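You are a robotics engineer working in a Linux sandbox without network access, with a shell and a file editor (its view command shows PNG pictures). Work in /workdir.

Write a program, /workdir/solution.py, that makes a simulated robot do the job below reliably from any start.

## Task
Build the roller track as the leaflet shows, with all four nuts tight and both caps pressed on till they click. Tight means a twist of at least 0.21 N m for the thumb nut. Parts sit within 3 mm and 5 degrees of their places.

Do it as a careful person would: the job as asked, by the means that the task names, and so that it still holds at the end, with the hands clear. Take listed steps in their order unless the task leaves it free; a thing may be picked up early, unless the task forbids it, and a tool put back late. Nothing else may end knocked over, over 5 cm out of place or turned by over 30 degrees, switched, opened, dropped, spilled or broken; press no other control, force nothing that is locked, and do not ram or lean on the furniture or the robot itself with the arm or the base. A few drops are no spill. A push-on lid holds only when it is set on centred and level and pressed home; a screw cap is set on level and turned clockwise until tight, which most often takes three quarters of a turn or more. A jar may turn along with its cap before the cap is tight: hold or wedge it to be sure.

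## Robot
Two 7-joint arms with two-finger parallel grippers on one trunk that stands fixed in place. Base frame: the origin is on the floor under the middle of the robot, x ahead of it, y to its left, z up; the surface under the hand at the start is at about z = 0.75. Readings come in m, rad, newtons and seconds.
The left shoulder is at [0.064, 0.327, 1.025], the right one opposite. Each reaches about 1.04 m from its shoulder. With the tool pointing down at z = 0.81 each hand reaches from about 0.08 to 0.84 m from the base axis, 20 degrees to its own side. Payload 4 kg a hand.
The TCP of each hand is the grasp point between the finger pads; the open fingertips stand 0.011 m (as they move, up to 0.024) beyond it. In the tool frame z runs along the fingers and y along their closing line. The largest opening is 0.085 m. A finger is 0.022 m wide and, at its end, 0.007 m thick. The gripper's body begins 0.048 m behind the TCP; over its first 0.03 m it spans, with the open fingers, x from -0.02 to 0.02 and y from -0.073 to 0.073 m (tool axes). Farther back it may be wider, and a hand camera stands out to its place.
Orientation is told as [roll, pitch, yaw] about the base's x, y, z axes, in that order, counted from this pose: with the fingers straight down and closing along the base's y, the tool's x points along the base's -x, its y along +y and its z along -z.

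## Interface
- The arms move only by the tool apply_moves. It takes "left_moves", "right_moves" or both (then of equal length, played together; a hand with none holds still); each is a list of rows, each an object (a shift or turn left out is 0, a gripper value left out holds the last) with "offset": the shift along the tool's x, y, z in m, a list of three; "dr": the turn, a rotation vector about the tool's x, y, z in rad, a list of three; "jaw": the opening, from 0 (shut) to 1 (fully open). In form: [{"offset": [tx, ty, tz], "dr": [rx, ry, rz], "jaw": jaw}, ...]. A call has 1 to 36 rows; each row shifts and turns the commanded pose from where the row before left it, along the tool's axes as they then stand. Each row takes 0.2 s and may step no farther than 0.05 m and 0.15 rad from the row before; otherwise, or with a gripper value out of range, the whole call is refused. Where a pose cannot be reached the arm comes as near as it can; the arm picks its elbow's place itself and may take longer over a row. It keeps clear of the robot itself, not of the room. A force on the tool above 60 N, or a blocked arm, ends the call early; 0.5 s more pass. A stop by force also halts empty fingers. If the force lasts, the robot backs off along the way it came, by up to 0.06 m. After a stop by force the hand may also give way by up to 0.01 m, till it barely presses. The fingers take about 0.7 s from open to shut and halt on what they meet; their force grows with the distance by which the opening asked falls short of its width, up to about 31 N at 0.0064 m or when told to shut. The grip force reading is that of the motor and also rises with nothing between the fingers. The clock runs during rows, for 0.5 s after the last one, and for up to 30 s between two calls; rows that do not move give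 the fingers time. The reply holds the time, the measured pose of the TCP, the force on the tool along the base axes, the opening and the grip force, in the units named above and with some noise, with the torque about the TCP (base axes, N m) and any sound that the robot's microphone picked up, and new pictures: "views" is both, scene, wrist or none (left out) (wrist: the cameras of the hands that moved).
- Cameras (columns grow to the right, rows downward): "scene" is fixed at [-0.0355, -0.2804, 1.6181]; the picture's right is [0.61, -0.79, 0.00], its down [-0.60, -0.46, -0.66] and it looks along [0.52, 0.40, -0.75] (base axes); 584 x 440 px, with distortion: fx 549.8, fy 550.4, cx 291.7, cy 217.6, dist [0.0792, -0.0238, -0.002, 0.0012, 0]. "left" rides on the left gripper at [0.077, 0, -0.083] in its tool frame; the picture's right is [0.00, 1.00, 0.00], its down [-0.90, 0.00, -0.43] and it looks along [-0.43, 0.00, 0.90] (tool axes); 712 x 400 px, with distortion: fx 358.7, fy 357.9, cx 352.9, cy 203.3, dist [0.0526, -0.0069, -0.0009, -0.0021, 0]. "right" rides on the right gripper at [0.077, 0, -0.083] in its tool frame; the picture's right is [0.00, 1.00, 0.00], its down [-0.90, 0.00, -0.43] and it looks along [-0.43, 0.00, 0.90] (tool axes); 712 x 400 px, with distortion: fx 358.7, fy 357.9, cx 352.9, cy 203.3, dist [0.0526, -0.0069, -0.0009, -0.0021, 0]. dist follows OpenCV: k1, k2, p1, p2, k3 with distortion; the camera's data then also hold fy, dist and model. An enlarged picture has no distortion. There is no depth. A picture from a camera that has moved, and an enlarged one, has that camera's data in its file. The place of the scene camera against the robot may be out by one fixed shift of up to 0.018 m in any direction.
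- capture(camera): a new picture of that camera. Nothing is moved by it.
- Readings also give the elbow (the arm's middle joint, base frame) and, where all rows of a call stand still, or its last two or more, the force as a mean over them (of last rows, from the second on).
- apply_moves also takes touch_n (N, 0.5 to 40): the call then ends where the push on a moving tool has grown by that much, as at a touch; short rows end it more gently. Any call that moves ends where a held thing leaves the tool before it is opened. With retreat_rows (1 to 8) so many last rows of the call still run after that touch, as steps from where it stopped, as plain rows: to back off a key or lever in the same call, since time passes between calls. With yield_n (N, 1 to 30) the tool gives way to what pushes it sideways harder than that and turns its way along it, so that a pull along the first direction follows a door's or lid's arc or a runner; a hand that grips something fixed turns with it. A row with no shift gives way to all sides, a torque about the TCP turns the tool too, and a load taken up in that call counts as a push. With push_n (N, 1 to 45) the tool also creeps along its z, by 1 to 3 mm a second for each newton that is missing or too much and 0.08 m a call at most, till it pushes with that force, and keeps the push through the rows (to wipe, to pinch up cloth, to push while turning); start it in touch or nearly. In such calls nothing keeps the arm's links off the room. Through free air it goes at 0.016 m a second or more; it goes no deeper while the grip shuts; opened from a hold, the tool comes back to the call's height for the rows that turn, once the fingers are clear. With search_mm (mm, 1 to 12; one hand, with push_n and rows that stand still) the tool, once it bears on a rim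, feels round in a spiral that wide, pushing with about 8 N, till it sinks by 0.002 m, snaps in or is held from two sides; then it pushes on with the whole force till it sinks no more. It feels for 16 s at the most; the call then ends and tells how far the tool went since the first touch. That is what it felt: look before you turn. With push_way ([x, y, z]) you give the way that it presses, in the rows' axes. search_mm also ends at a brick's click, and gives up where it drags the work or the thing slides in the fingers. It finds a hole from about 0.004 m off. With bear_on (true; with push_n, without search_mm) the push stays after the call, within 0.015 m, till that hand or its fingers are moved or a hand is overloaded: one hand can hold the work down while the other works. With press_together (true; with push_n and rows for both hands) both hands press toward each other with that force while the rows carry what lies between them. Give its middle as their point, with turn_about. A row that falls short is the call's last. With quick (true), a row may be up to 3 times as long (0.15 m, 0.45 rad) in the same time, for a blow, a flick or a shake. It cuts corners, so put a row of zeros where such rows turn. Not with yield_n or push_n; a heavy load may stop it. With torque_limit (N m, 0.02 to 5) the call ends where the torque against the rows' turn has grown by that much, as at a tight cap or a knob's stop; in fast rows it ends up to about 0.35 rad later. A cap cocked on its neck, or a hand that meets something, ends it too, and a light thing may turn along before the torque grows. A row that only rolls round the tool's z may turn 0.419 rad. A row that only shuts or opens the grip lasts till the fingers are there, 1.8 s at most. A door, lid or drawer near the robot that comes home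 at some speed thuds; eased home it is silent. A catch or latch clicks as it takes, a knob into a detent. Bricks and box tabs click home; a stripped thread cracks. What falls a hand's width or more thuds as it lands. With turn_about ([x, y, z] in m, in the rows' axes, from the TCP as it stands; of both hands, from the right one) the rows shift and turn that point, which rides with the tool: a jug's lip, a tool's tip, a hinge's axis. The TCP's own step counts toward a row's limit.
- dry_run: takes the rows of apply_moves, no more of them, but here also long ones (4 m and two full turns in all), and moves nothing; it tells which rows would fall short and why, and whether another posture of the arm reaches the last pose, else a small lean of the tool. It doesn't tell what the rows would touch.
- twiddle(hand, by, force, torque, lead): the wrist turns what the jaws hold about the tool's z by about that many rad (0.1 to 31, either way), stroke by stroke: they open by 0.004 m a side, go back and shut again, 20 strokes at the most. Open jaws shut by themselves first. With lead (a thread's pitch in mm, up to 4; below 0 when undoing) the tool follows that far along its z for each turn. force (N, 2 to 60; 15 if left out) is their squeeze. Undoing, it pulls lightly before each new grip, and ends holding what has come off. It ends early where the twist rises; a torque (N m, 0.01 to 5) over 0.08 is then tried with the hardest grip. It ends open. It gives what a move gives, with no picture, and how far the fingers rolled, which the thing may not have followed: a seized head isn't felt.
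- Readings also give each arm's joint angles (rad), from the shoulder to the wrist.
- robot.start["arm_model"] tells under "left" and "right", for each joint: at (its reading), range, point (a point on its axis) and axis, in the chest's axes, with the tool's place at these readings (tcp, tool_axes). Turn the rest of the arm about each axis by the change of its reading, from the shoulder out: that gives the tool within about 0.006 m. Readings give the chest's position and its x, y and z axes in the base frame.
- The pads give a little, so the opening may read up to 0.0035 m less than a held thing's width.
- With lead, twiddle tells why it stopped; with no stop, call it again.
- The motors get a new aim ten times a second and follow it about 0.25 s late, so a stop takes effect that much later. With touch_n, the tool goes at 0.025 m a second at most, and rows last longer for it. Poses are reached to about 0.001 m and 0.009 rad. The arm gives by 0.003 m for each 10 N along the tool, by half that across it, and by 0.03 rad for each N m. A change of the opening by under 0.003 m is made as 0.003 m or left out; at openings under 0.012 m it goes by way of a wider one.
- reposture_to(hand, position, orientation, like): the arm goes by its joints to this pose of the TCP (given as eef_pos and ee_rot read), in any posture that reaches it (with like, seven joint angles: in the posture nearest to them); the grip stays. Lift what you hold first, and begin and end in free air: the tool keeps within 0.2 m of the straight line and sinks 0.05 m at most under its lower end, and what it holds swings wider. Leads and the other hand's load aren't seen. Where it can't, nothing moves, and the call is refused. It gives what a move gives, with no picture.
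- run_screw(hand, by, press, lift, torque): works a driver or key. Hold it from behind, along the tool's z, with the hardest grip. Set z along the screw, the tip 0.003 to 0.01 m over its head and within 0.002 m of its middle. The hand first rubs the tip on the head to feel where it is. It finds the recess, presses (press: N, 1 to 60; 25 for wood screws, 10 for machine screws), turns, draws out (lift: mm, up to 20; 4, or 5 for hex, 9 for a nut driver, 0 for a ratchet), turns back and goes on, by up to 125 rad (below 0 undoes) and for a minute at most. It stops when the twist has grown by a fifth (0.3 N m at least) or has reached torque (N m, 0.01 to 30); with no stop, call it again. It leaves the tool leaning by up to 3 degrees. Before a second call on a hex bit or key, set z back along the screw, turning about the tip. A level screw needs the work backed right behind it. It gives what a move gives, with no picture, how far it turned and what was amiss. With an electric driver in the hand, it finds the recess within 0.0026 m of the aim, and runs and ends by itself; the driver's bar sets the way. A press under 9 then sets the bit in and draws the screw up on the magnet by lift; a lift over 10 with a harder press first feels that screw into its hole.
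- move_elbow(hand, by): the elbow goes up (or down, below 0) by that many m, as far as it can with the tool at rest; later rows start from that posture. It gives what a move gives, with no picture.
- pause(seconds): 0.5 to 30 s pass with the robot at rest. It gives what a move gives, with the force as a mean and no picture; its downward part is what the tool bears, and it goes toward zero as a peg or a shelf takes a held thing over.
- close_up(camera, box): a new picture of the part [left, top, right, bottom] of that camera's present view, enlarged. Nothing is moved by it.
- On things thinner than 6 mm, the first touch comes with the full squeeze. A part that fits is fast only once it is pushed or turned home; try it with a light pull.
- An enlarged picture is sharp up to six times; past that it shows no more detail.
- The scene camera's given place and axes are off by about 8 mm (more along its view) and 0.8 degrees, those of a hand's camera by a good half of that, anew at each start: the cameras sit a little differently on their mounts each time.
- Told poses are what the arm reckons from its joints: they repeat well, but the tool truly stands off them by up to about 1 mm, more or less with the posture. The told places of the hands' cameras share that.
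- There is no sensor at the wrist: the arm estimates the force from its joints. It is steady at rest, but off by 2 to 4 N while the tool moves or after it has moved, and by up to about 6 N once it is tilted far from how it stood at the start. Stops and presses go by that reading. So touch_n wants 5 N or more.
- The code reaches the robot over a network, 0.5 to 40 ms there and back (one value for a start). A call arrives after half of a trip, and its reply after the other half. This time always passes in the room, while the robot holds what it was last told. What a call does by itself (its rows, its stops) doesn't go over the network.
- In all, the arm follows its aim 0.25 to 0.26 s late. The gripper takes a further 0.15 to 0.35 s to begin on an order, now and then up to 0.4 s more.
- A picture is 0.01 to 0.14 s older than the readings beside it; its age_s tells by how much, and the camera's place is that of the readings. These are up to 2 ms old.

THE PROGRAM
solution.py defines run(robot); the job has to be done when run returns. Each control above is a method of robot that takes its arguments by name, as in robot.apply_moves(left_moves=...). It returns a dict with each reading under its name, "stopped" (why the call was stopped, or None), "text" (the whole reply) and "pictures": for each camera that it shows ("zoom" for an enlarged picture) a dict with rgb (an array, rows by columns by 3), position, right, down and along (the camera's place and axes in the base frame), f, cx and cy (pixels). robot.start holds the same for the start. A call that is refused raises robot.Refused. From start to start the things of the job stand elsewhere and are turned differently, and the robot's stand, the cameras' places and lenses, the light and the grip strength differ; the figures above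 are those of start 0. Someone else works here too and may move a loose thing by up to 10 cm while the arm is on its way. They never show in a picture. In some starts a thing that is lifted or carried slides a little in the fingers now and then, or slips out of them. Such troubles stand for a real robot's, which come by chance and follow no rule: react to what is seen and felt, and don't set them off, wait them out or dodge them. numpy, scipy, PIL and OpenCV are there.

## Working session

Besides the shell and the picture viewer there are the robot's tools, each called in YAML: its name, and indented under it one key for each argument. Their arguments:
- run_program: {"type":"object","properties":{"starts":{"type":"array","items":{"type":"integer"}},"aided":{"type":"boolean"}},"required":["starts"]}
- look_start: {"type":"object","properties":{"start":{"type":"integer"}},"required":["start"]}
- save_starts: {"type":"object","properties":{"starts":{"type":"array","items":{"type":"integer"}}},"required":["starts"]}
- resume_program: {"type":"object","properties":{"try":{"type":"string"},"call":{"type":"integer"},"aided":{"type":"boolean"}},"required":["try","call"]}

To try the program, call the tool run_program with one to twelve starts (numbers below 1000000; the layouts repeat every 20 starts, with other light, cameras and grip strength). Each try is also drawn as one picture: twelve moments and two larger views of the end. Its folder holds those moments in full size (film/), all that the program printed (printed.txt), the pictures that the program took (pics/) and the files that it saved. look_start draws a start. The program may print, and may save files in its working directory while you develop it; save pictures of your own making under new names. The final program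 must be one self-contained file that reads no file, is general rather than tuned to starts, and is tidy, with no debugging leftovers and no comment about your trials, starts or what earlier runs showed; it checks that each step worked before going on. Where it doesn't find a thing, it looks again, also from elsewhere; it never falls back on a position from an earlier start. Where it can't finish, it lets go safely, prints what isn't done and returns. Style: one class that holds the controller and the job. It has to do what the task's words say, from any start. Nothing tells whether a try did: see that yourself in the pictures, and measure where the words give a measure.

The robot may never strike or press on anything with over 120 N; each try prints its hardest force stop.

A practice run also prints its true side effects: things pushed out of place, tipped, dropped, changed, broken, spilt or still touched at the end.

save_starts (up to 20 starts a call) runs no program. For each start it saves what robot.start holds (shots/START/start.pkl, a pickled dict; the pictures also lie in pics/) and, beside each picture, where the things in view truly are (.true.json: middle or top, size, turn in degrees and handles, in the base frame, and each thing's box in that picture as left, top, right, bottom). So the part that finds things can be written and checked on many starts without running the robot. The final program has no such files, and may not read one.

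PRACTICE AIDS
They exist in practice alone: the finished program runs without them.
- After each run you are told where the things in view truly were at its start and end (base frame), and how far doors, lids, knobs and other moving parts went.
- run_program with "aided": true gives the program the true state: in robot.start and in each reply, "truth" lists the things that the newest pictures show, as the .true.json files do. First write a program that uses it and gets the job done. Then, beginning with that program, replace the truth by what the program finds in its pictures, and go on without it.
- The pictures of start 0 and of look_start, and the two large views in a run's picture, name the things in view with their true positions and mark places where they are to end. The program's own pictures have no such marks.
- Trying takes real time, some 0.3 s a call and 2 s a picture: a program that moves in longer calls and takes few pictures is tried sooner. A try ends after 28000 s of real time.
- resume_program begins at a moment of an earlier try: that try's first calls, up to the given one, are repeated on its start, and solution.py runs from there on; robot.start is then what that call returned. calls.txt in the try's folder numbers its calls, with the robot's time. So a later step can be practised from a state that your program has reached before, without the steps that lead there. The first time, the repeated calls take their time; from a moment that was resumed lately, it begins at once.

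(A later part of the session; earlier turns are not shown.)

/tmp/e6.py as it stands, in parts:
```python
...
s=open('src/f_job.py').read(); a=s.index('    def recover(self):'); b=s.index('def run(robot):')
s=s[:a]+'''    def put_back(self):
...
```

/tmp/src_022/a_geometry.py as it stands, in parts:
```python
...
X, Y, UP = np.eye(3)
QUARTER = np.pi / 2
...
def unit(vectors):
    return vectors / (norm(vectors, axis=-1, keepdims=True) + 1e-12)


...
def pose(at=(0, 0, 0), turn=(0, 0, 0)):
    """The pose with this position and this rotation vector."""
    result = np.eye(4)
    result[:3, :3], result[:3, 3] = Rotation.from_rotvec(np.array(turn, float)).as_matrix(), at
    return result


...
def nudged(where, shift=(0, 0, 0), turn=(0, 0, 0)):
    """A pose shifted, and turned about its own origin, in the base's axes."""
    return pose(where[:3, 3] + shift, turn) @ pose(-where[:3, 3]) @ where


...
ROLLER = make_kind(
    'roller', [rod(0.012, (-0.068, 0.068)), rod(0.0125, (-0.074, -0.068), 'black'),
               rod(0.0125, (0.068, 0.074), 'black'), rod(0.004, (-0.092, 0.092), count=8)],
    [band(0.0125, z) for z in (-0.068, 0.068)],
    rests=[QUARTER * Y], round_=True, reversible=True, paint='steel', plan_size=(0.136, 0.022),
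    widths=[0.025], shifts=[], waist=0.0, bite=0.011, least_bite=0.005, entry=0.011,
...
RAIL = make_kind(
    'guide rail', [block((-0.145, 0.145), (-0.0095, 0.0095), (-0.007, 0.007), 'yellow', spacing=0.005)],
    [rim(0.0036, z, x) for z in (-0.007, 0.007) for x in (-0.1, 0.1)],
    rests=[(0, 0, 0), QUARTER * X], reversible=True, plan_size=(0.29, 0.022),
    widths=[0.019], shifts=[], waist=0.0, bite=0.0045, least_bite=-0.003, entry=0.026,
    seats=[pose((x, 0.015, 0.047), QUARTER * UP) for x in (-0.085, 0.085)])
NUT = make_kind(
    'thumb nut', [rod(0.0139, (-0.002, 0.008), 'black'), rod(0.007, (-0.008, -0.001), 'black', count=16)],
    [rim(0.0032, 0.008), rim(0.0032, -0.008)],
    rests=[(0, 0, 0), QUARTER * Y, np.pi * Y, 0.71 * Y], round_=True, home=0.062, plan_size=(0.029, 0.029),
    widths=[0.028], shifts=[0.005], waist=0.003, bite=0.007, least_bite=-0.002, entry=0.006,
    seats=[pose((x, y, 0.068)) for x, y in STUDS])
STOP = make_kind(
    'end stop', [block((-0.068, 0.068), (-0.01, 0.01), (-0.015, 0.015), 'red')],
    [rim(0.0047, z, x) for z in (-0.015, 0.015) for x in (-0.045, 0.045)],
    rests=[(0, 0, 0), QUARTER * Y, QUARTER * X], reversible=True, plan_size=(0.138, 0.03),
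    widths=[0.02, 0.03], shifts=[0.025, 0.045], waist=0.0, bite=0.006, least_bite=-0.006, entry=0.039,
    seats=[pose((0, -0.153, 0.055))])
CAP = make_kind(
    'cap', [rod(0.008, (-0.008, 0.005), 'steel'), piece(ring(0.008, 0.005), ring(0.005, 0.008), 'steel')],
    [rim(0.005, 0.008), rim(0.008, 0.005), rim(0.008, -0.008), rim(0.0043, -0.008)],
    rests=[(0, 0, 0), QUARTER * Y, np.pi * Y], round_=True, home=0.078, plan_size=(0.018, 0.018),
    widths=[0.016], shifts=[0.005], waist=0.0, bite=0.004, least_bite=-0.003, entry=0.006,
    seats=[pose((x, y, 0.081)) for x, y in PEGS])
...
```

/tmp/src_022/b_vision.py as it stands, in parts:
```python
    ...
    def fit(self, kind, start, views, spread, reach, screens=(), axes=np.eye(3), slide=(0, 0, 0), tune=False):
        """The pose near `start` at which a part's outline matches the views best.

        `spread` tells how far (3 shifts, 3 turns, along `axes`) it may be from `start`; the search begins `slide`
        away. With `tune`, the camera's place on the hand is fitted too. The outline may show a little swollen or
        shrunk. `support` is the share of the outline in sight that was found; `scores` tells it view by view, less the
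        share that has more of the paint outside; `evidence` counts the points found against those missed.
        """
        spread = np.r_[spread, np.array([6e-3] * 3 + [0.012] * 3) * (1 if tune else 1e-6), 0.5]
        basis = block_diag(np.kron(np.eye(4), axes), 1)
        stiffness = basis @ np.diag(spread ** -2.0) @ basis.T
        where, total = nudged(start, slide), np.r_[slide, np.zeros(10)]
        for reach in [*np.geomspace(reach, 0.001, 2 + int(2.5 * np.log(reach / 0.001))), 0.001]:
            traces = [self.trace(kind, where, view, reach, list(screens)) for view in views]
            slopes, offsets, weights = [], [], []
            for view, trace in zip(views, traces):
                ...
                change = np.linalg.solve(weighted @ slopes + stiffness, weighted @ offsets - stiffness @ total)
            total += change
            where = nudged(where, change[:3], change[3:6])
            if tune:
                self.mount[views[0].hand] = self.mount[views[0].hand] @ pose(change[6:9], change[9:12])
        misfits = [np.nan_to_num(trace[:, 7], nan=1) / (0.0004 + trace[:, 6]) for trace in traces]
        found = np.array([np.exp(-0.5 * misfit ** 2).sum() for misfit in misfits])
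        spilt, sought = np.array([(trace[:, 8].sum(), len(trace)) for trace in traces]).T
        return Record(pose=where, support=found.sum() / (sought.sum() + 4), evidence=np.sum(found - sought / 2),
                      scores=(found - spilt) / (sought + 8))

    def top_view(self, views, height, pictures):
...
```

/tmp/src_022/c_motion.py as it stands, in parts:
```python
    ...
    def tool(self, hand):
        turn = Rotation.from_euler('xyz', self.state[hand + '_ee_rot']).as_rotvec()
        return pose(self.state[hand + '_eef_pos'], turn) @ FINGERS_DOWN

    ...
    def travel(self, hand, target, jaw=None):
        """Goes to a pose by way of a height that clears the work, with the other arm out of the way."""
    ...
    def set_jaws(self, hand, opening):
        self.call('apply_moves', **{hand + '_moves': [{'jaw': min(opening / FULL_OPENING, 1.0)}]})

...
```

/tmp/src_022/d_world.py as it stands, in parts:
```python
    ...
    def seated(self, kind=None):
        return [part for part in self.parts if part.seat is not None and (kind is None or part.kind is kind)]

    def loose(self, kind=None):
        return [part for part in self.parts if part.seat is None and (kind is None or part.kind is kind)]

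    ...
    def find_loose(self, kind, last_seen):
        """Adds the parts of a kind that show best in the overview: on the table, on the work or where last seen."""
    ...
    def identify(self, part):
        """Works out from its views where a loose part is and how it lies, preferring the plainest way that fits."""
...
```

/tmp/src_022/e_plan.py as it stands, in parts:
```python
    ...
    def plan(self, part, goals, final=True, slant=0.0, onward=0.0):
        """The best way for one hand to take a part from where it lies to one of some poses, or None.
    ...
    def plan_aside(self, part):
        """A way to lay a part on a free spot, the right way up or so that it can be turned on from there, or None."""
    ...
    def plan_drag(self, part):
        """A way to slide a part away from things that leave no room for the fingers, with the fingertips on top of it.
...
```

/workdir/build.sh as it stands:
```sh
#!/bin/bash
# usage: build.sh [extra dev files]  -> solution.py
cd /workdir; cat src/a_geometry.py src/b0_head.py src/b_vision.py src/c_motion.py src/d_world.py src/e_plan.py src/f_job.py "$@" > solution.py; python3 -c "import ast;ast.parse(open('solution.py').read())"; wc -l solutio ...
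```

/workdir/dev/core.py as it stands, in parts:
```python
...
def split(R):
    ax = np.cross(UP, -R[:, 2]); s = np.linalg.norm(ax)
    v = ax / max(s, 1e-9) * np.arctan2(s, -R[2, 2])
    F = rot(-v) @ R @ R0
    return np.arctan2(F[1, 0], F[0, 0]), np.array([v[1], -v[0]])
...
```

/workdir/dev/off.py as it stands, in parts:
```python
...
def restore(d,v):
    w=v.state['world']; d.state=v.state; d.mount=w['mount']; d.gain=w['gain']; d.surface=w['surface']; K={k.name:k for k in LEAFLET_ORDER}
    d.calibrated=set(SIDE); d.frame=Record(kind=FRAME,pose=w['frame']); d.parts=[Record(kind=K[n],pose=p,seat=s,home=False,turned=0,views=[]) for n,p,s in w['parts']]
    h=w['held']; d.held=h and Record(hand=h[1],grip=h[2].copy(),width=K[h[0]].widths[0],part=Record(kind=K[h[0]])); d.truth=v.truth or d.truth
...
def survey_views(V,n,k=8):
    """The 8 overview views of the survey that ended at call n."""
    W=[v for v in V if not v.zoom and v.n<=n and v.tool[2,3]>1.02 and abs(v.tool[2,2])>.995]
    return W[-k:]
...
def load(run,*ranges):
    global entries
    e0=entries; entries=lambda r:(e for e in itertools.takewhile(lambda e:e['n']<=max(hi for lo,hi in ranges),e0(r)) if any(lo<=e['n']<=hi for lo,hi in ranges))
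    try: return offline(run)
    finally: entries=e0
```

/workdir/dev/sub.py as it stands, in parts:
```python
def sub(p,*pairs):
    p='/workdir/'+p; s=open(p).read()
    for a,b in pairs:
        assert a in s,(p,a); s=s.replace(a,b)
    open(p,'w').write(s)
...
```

View /tmp/a.png

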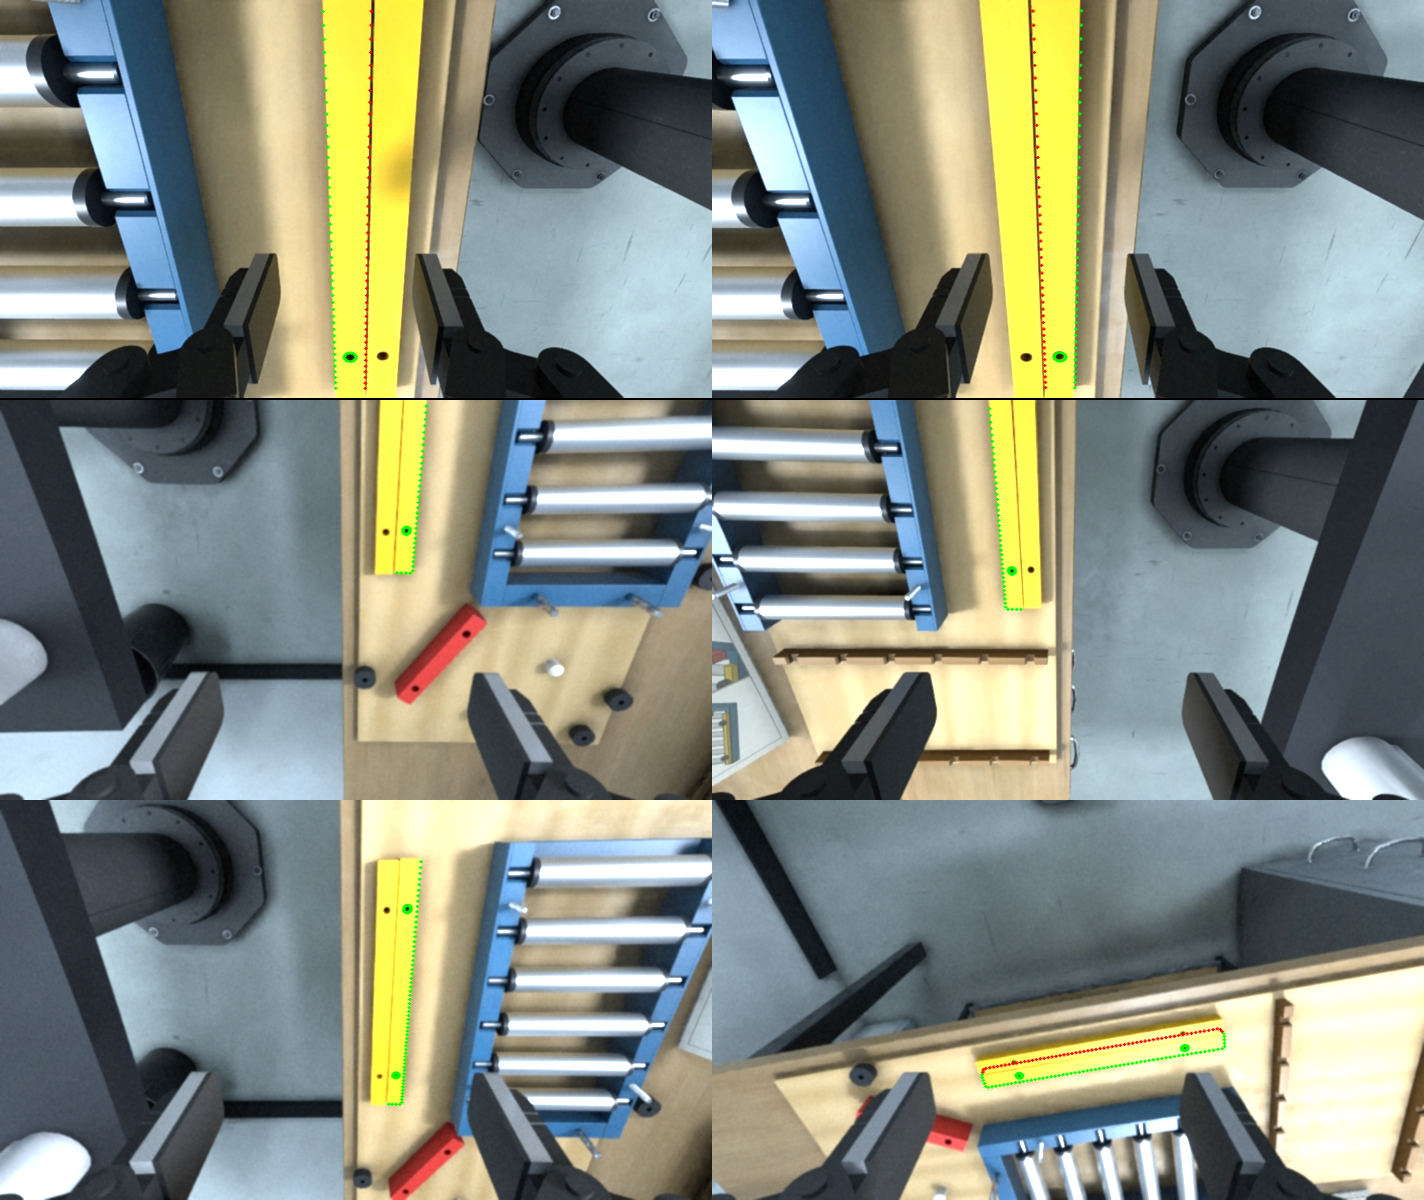

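```bash
cd /workdir; cat > /tmp/e.py <<'E'
exec(open('/workdir/dev/sub.py').read())
sub('src/b_vision.py',
('''        return Record(pose=where, support=found.sum() / (sought.sum() + 4), evidence=np.sum(found - sought / 2),
                      scores=(found - spilt) / (sought + 8))
''','''        scores = found / (sought - spilt + 8) if kind is RAIL else (found - spilt) / (sought + 8)
        return Record(pose=where, support=found.sum() / (sought.sum() + 4), evidence=np.sum(found - sought / 2),
                      scores=scores)
'''),
('''        share that has more of the paint outside; `evidence` counts the points found against those missed.
''','''        share that has more of the paint outside (which for a rail may be the other rail, and is just left out);
        `evidence` counts the points found against those missed.
'''))
E
python3 /tmp/e.py
cat > /tmp/r2.py <<'E'
exec(open('/workdir/dev/off.py').read())
for run,n in (('022_start104',208),('022_start104',242),('022_start104',276)):
    d,V=load(run,(n-40,n+4)); W=survey_views(V,n,12); restore(d,W[-1]); d.overview=W; d.back_edge=d.frame.pose[0,3]+.11
    d.parts=d.seated(); d.parked={'right'}
    d.find_loose(RAIL,[]); print('=>',[(round(p.score,2),p.pose[:3,3].round(4)) for p in d.loose()])
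    for p in d.loose():
        r=d.plan(p,[d.frame.pose@RAIL.seats[0]]) or d.plan_aside(p)
        if not r:
            try: d.plan_drag(p)
            except RuntimeError as e: print(e)
    Z=[v for v in V if v.zoom and v.n>n]
    for p in d.loose():
        p.views=p.views[-3:]+Z[:1]; d.identify(p)
E
python3 /tmp/r2.py | cut -c1-190
```

```text
#0 t322 identify sup 0.50 [0.68 0.7  0.77 0.92] guide rail [ 0.515  -0.0702  0.7651] z[0. 0. 1.] x[0. 1.] err [-3.  -0.2  0.1] true yaw -90.0 tilt 0
#0 t322 identify sup 0.80 [0.82 0.87 0.88 0.83] guide rail [ 0.5353 -0.0688  0.7652] z[-0.  0.  1.] x[-0.001  1.   ] err [17.3  1.2  0.2] true yaw -90.0 tilt 0
=> [(np.float64(0.87), array([ 0.5353, -0.0688,  0.7652])), (np.float64(0.85), array([ 0.515 , -0.0702,  0.7651]))]
#0 t322 plan guide rail {} 0.2s None
#0 t322 plan guide rail {'final': False, 'slant': 0, 'onward': [0, 0]} 0.2s None
#0 t322 plan guide rail {'final': False, 'slant': 0, 'onward': [0, 0]} 0.1s None
#0 t322 plan guide rail {'final': False, 'slant': 0, 'onward': [0, 0]} 0.1s None
#0 t322 plan guide rail {'final': False, 'slant': 0.27, 'onward': [0, 0]} 0.1s None
#0 t322 plan guide rail {'final': False, 'slant': 0.27, 'onward': [0, 0]} 0.1s None
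#0 t322 plan guide rail {'final': False, 'slant': 0.27, 'onward': [0, 0]} 0.1s None
#0 t322 plandrag guide rail left [0.035 0.    0.   ] yaw 90 [0.     0.     0.0307]
#0 t322 plan guide rail {} 0.2s None
#0 t322 plan guide rail {'final': False, 'slant': 0, 'onward': [0, 0]} 0.2s None
#0 t322 plan guide rail {'final': False, 'slant': 0, 'onward': [0, 0]} 0.1s None
#0 t322 plan guide rail {'final': False, 'slant': 0, 'onward': [0, 0]} 0.1s None
#0 t322 plan guide rail {'final': False, 'slant': 0.27, 'onward': [0, 0]} 0.1s None
#0 t322 plan guide rail {'final': False, 'slant': 0.27, 'onward': [0, 0]} 0.1s None
#0 t322 plan guide rail {'final': False, 'slant': 0.27, 'onward': [0, 0]} 0.1s None
#0 t322 plandrag guide rail left [-0.0106  0.0106  0.    ] yaw 90 [0.     0.     0.0307]
#0 t322 identify sup 0.83 [0.86 0.86 0.89 0.85] guide rail [ 0.5357 -0.0686  0.7649] z[ 0. -0.  1.] x[-0.002  1.   ] err [17.7  1.4 -0.1] true yaw -90.0 tilt 0
#0 t322 identify sup 0.59 [0.7  0.78 0.93 0.87] guide rail [ 0.5151 -0.0701  0.7651] z[ 0. -0.  1.] x[0. 1.] err [-2.9 -0.1  0.1] true yaw -90.0 tilt 0
#0 t396 identify sup 0.46 [0.67 0.69 0.87 0.78] guide rail [ 0.5354 -0.0686  0.7651] z[0. 0. 1.] x[-0.002  1.   ] err [17.4  1.4  0.1] true yaw -90.0 tilt 0
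#0 t396 identify sup 0.78 [0.84 0.81 0.86 0.85] guide rail [ 0.5146 -0.0698  0.7664] z[-0.  0.  1.] x[-0.001  1.   ] err [-3.4  0.2  1.4] true yaw -90.0 tilt 0
=> [(np.float64(0.86), array([ 0.5146, -0.0698,  0.7664])), (np.float64(0.82), array([ 0.5354, -0.0686,  0.7651]))]
#0 t396 plan guide rail {} 0.2s None
#0 t396 plan guide rail {'final': False, 'slant': 0, 'onward': [0, 0]} 0.2s None
#0 t396 plan guide rail {'final': False, 'slant': 0, 'onward': [0, 0]} 0.1s None
#0 t396 plan guide rail {'final': False, 'slant': 0, 'onward': [0, 0]} 0.1s None
#0 t396 plan guide rail {'final': False, 'slant': 0.27, 'onward': [0, 0]} 0.1s None
#0 t396 plan guide rail {'final': False, 'slant': 0.27, 'onward': [0, 0]} 0.1s None
#0 t396 plan guide rail {'final': False, 'slant': 0.27, 'onward': [0, 0]} 0.1s None
#0 t396 plandrag guide rail left [-0.0106  0.0106  0.    ] yaw 90 [0.     0.     0.0307]
#0 t396 plan guide rail {} 0.2s None
#0 t396 plan guide rail {'final': False, 'slant': 0, 'onward': [0, 0]} 0.2s None
#0 t396 plan guide rail {'final': False, 'slant': 0, 'onward': [0, 0]} 0.1s None
#0 t396 plan guide rail {'final': False, 'slant': 0, 'onward': [0, 0]} 0.1s None
#0 t396 plan guide rail {'final': False, 'slant': 0.27, 'onward': [0, 0]} 0.1s None
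#0 t396 plan guide rail {'final': False, 'slant': 0.27, 'onward': [0, 0]} 0.1s None
#0 t396 plan guide rail {'final': False, 'slant': 0.27, 'onward': [0, 0]} 0.1s None
#0 t396 plandrag guide rail left [0.035 0.    0.   ] yaw 90 [0.     0.     0.0307]
#0 t396 identify sup 0.72 [0.84 0.89 0.87 0.87] guide rail [ 0.5151 -0.0699  0.7658] z[-0.  0.  1.] x[-0.002  1.   ] err [-2.9  0.1  0.8] true yaw -90.0 tilt 0
#0 t396 identify sup 0.64 [0.68 0.86 0.77 0.86] guide rail [ 0.5356 -0.0684  0.7653] z[ 0. -0.  1.] x[-0.002  1.   ] err [17.6  1.6  0.3] true yaw -90.0 tilt 0
#0 t453 identify sup 0.79 [0.82 0.83 0.88 0.87] guide rail [ 0.5144 -0.07    0.7652] z[0. 0. 1.] x[-0.001  1.   ] err [-3.6 -0.   0.2] true yaw -90.0 tilt 0
#0 t453 identify sup 0.58 [0.83 0.84 0.86 0.87] guide rail [ 0.5354 -0.0687  0.7645] z[0. 0. 1.] x[-0.002  1.   ] err [17.4  1.3 -0.5] true yaw -90.0 tilt 0
=> [(np.float64(0.88), array([ 0.5144, -0.07  ,  0.7652])), (np.float64(0.87), array([ 0.5354, -0.0687,  0.7645]))]
#0 t453 plan guide rail {} 0.2s None
#0 t453 plan guide rail {'final': False, 'slant': 0, 'onward': [0, 0]} 0.1s None
#0 t453 plan guide rail {'final': False, 'slant': 0, 'onward': [0, 0]} 0.1s None
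#0 t453 plan guide rail {'final': False, 'slant': 0, 'onward': [0, 0]} 0.1s None
#0 t453 plan guide rail {'final': False, 'slant': 0.27, 'onward': [0, 0]} 0.1s None
#0 t453 plan guide rail {'final': False, 'slant': 0.27, 'onward': [0, 0]} 0.1s None
#0 t453 plan guide rail {'final': False, 'slant': 0.27, 'onward': [0, 0]} 0.1s None
#0 t453 plandrag guide rail left [-0.0106  0.0106  0.    ] yaw 90 [0.     0.     0.0307]
#0 t453 plan guide rail {} 0.2s None
#0 t453 plan guide rail {'final': False, 'slant': 0, 'onward': [0, 0]} 0.1s None
#0 t453 plan guide rail {'final': False, 'slant': 0, 'onward': [0, 0]} 0.1s None
#0 t453 plan guide rail {'final': False, 'slant': 0, 'onward': [0, 0]} 0.1s None
#0 t453 plan guide rail {'final': False, 'slant': 0.27, 'onward': [0, 0]} 0.1s None
#0 t453 plan guide rail {'final': False, 'slant': 0.27, 'onward': [0, 0]} 0.1s None
#0 t453 plan guide rail {'final': False, 'slant': 0.27, 'onward': [0, 0]} 0.1s None
#0 t453 plandrag guide rail left [0.035 0.    0.   ] yaw 105 [0.     0.     0.0307]
#0 t453 identify sup 0.70 [0.81 0.88 0.84 0.86] guide rail [ 0.5149 -0.0698  0.7653] z[0. 0. 1.] x[-0.  1.] err [-3.1  0.2  0.3] true yaw -90.0 tilt 0
#0 t453 identify sup 0.71 [0.85 0.85 0.85 0.86] guide rail [ 0.5355 -0.0684  0.7649] z[ 0. -0.  1.] x[-0.002  1.   ] err [17.5  1.6 -0.1] true yaw -90.0 tilt 0
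```

```bash
cd /workdir; cat dev/drops.py; for r in 022_start102 022_start104 022_start106 022_start129 018_start109 018_start119; do echo == $r; grep -B4 'TROUBLE.*left the tool' runs/$r/trace.txt | grep -v TROUBLE | cut -c1-120; done
```

```text
import os
START = int(os.getcwd().split('start')[-1].split('_')[0]) if 'start' in os.getcwd() else -1
RNG = np.random.default_rng(START + 1)
CHANCE = {'roller': .08, 'guide rail': .72, 'thumb nut': .35, 'end stop': .6, 'cap': .4}
class Dev(Dev):
    arm = False; drops = 0
    def pick_up(s, plan):
        super().pick_up(plan); k = plan.part.kind.name
        s.count = getattr(s, 'count', {}); s.arm = RNG.random() < CHANCE[k] and s.count.get(k, 0) < 4 and plan.final
        if s.arm: s.count[k] = s.count.get(k, 0) + 1
    def call(s, control, **k):
        if s.arm and control == 'apply_moves' and s.held:
            s.arm = False; h = s.held.hand; rows = k[h + '_moves']; n = min(len(rows) - 1, int(RNG.integers(0, 5)))
            rows[n]['jaw'] = (s.opening(h) + .012) / FULL_OPENING; k[h + '_moves'] = rows[:n + 4]
            super().call(control, **k); s.set_jaws(h, 0)
            raise RuntimeError(f'INJECTED drop of {s.held.part.kind.name} row {n}')
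        return super().call(control, **k)
    def screw_down(s, nut): nut.home = True
    def report(s, t):
        s.p('TROUBLE', t)
        if 'INJECTED' not in str(t): print(f'{s.state["time"]:.0f} {t}'[:70])
    def survey(s):
        super().survey()
        s.p('loose', [(p.kind.name[-4:], p.pose[:3, 3].round(3).tolist(), p.pose[2, :3].round(2).tolist()) for p in s.parts if p.seat is None and (abs(p.pose[2, :3] - p.kind.rests[0][2, :3]).max() > .1 and p.kind is not ROLLER or p.pose[2, 3] > .79 + .03 * (p.kind is ROLLER))])
PATIENCE = 9
== 022_start102
#350 t595     apply r [ 0.7592 -0.4375  0.7834] [-0.    0.35  2.92] F [0.0, -0.6, 4.5] Mz -0.19 w 0.0395 q [-0.1  1.   0
#351 t596     apply r [ 0.7598 -0.4369  0.7845] [-0.01  0.35  2.93] F [-0.1, -0.2, 6.0] Mz 0.05 w 0.0272 q [-0.1  1.   0
#352 t597     apply r [ 0.7578 -0.4379  0.7993] [-0.    0.35  2.93] F [-0.9, -1.6, 0.3] Mz 0.07 w 0.0272 q [-0.1  1.   0
#353 t599     apply r [ 0.7351 -0.249   0.9028] [ 0.    0.32 -3.08] F [0.5, -1.5, 0.9] Mz 0.11 w 0.0 q [ 0.1  0.8 -0.   
== 022_start104
#175 t279     apply l [ 0.5687 -0.0697  0.7844] [0.   0.   1.57] F [-1.4, -1.2, -1.5] Mz -0.07 w 0.0296 q [ 0.5  1.1 -0.
#176 t281     apply l [ 0.5688 -0.0697  0.7847] [0.   0.   1.57] F [-1.4, -1.2, -1.4] Mz -0.08 w 0.0188 q [ 0.5  1.1 -0.
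#177 t282     apply l [ 0.5686 -0.07    0.8049] [0.   0.   1.57] F [0.3, 0.3, -2.7] Mz -0.07 w 0.0188 q [ 0.5  1.1 -0.4 
#178 t283     apply l [ 0.5901 -0.0663  0.9044] [0.01 0.   1.57] F [-0.5, -1.2, -0.4] Mz -0.05 w 0.0 q [ 0.5  1.  -0.4  
== 022_start106
#220 t363     apply l [ 0.5184 -0.0224  0.7849] [0.   0.   1.57] F [0.6, 0.3, 0.6] Mz 0.07 w 0.03 q [ 0.4  1.  -0.6  1.3
#221 t364     apply l [ 0.5185 -0.0224  0.785 ] [0.   0.   1.57] F [0.5, 0.2, 0.9] Mz 0.07 w 0.0187 q [ 0.4  1.  -0.6  1
#222 t366     apply l [ 0.5188 -0.0225  0.8051] [0.   0.   1.57] F [0.2, -0.5, -2.0] Mz -0.04 w 0.0187 q [ 0.4  1.  -0.6
#223 t367     apply l [0.5396 0.0161 0.9044] [ 0.   -0.    1.81] F [1.4, -0.1, 0.1] Mz 0.13 w 0.0 q [ 0.3  0.8 -0.6  1.2
--
#495 t1554     apply r [ 0.6891 -0.2489  0.7933] [-0.   -0.17 -3.14] F [0.1, 0.1, 0.6] Mz -0.04 w 0.0307 q [ 0.1  1.2  0
#496 t1556     apply r [ 0.689  -0.2489  0.7935] [-0.   -0.17 -3.14] F [0.5, -0.1, 0.6] Mz 0.01 w 0.0199 q [ 0.1  1.2  0
#497 t1557     apply r [ 0.6892 -0.249   0.8141] [-0.   -0.17 -3.14] F [0.1, -1.4, -2.7] Mz -0.2 w 0.0199 q [ 0.1  1.1  
#498 t1559     apply r [ 0.6293 -0.1787  0.904 ] [ 0.   -0.17 -3.1 ] F [0.2, -0.5, -0.6] Mz -0.02 w 0.0 q [ 0.2  0.9 -0.
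== 022_start129
#220 t364     apply l [0.4727 0.0912 0.7867] [0.   0.35 1.57] F [-1.1, 0.9, 0.4] Mz 0.17 w 0.0304 q [-0.1  0.8 -0.6  1.9
#221 t365     apply l [0.4724 0.0914 0.7879] [-0.    0.35  1.57] F [-0.9, 0.6, -0.6] Mz 0.12 w 0.0192 q [-0.1  0.8 -0.6 
#222 t367     apply l [0.4722 0.0917 0.8079] [-0.    0.35  1.57] F [-2.2, 1.0, -2.5] Mz 0.17 w 0.0192 q [-0.1  0.8 -0.7 
#223 t368     apply l [0.4874 0.0673 0.9036] [0.02 0.31 1.76] F [-1.3, 0.4, -0.4] Mz 0.11 w 0.0 q [-0.1  0.6 -0.7  1.7  
== 018_start109
#213 t350     apply l [0.4719 0.0907 0.806 ] [0.   0.34 1.57] F [1.8, -0.1, 0.1] Mz -0.06 w 0.0301 q [-0.2  0.8 -0.7  1.
#214 t352     apply l [0.4725 0.0913 0.7855] [0.   0.35 1.57] F [1.0, -0.4, 0.1] Mz -0.08 w 0.0301 q [-0.1  0.8 -0.7  1.
#215 t353     apply l [0.4725 0.0913 0.7857] [-0.    0.35  1.57] F [1.0, -0.6, 0.2] Mz -0.13 w 0.0189 q [-0.1  0.8 -0.7 
#216 t354     apply l [0.4732 0.091  0.8051] [-0.    0.35  1.57] F [1.0, 1.3, -0.7] Mz -0.12 w 0.0 q [-0.2  0.8 -0.7  1.
== 018_start119
#414 t1389     apply l [ 0.5217 -0.1736  0.7894] [-0.    0.   -3.13] F [1.1, -0.2, 1.3] Mz -0.03 w 0.0312 q [ 0.8  1.2  
#415 t1390     apply l [ 0.522  -0.1736  0.7894] [-0.   -0.   -3.13] F [0.6, -0.5, 0.6] Mz -0.06 w 0.0199 q [ 0.8  1.2  
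#416 t1392     apply l [ 0.523  -0.1737  0.8097] [-0.    0.   -3.13] F [0.1, -0.9, -0.4] Mz -0.23 w 0.0199 q [ 0.8  1.1 
#417 t1393     apply l [ 0.5383 -0.1453  0.9002] [-0.   -0.   -3.12] F [2.0, 0.4, -0.7] Mz -0.21 w 0.0 q [ 0.8  1.   0. 
```

```bash
cd /workdir; cat > dev/rails.py <<'E'

import os
START = int(os.getcwd().split('start')[-1].split('_')[0]) if 'start' in os.getcwd() else -1
RNG = np.random.default_rng(START + 7)
LEAFLET_ORDER = [ROLLER, RAIL]
class Dev(Dev):
    drops = 0
    def open_seats(s, kind):
        return [] if kind is ROLLER else super().open_seats(kind)
    def draw_nearer(s): pass
    def find_loose(s, kind, last):
        super().find_loose(kind, last)
        if kind is RAIL:
            for k in (NUT, STOP, CAP): super().find_loose(k, [])
    def insert(s, seat):
        others = s.loose(RAIL)
        if not others or s.drops >= 3: return super().insert(seat)
        s.drops += 1; plan = s.held; o = others[0].pose; h = plan.hand
        across = unit(np.cross(UP, o[:3, 0])); across *= np.sign(across[0]) * (1 if o[0, 3] < s.frame.pose[0, 3] - .165 else -1)
        mode = (START + s.drops) % 3
        off, yaw, high = [(RNG.uniform(.0205, .023), 0, .004), (RNG.uniform(.012, .03), RNG.uniform(-.12, .12), .04), (RNG.uniform(-.005, .025), RNG.uniform(-.03, .03), .05)][mode]
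        now = s.tool(h) @ plan.grip
        dy = (np.arctan2(o[1, 0], o[0, 0]) - np.arctan2(now[1, 0], now[0, 0]) + QUARTER) % np.pi - QUARTER
        at = o[:3, 3] + off * across + RNG.uniform(-.02, .02) * o[:3, 0]; at[2] = s.surface + .007 + high + .016
        goal = nudged(now, at - now[:3, 3], (dy + yaw) * UP)
        s.travel(h, goal @ inv(plan.grip)); s.set_jaws(h, .04); s.set_jaws(h, 0)
        raise RuntimeError(f'INJECTED drop mode {mode} off {off:.4f} yaw {yaw:.2f}')
    def report(s, t):
        s.p('TROUBLE', t); print(f'{s.state["time"]:.0f} {t}'[:70])
    def survey(s):
        super().survey()
        s.p('loose', [(p.pose[:3, 3].round(3).tolist(), p.pose[:3, 0].round(2).tolist(), round(p.pose[2, 2], 2)) for p in s.loose(RAIL)])
PATIENCE = 10
E
./build.sh dev/wrap.py dev/rails.py
```

```text
1453 solution.py
```

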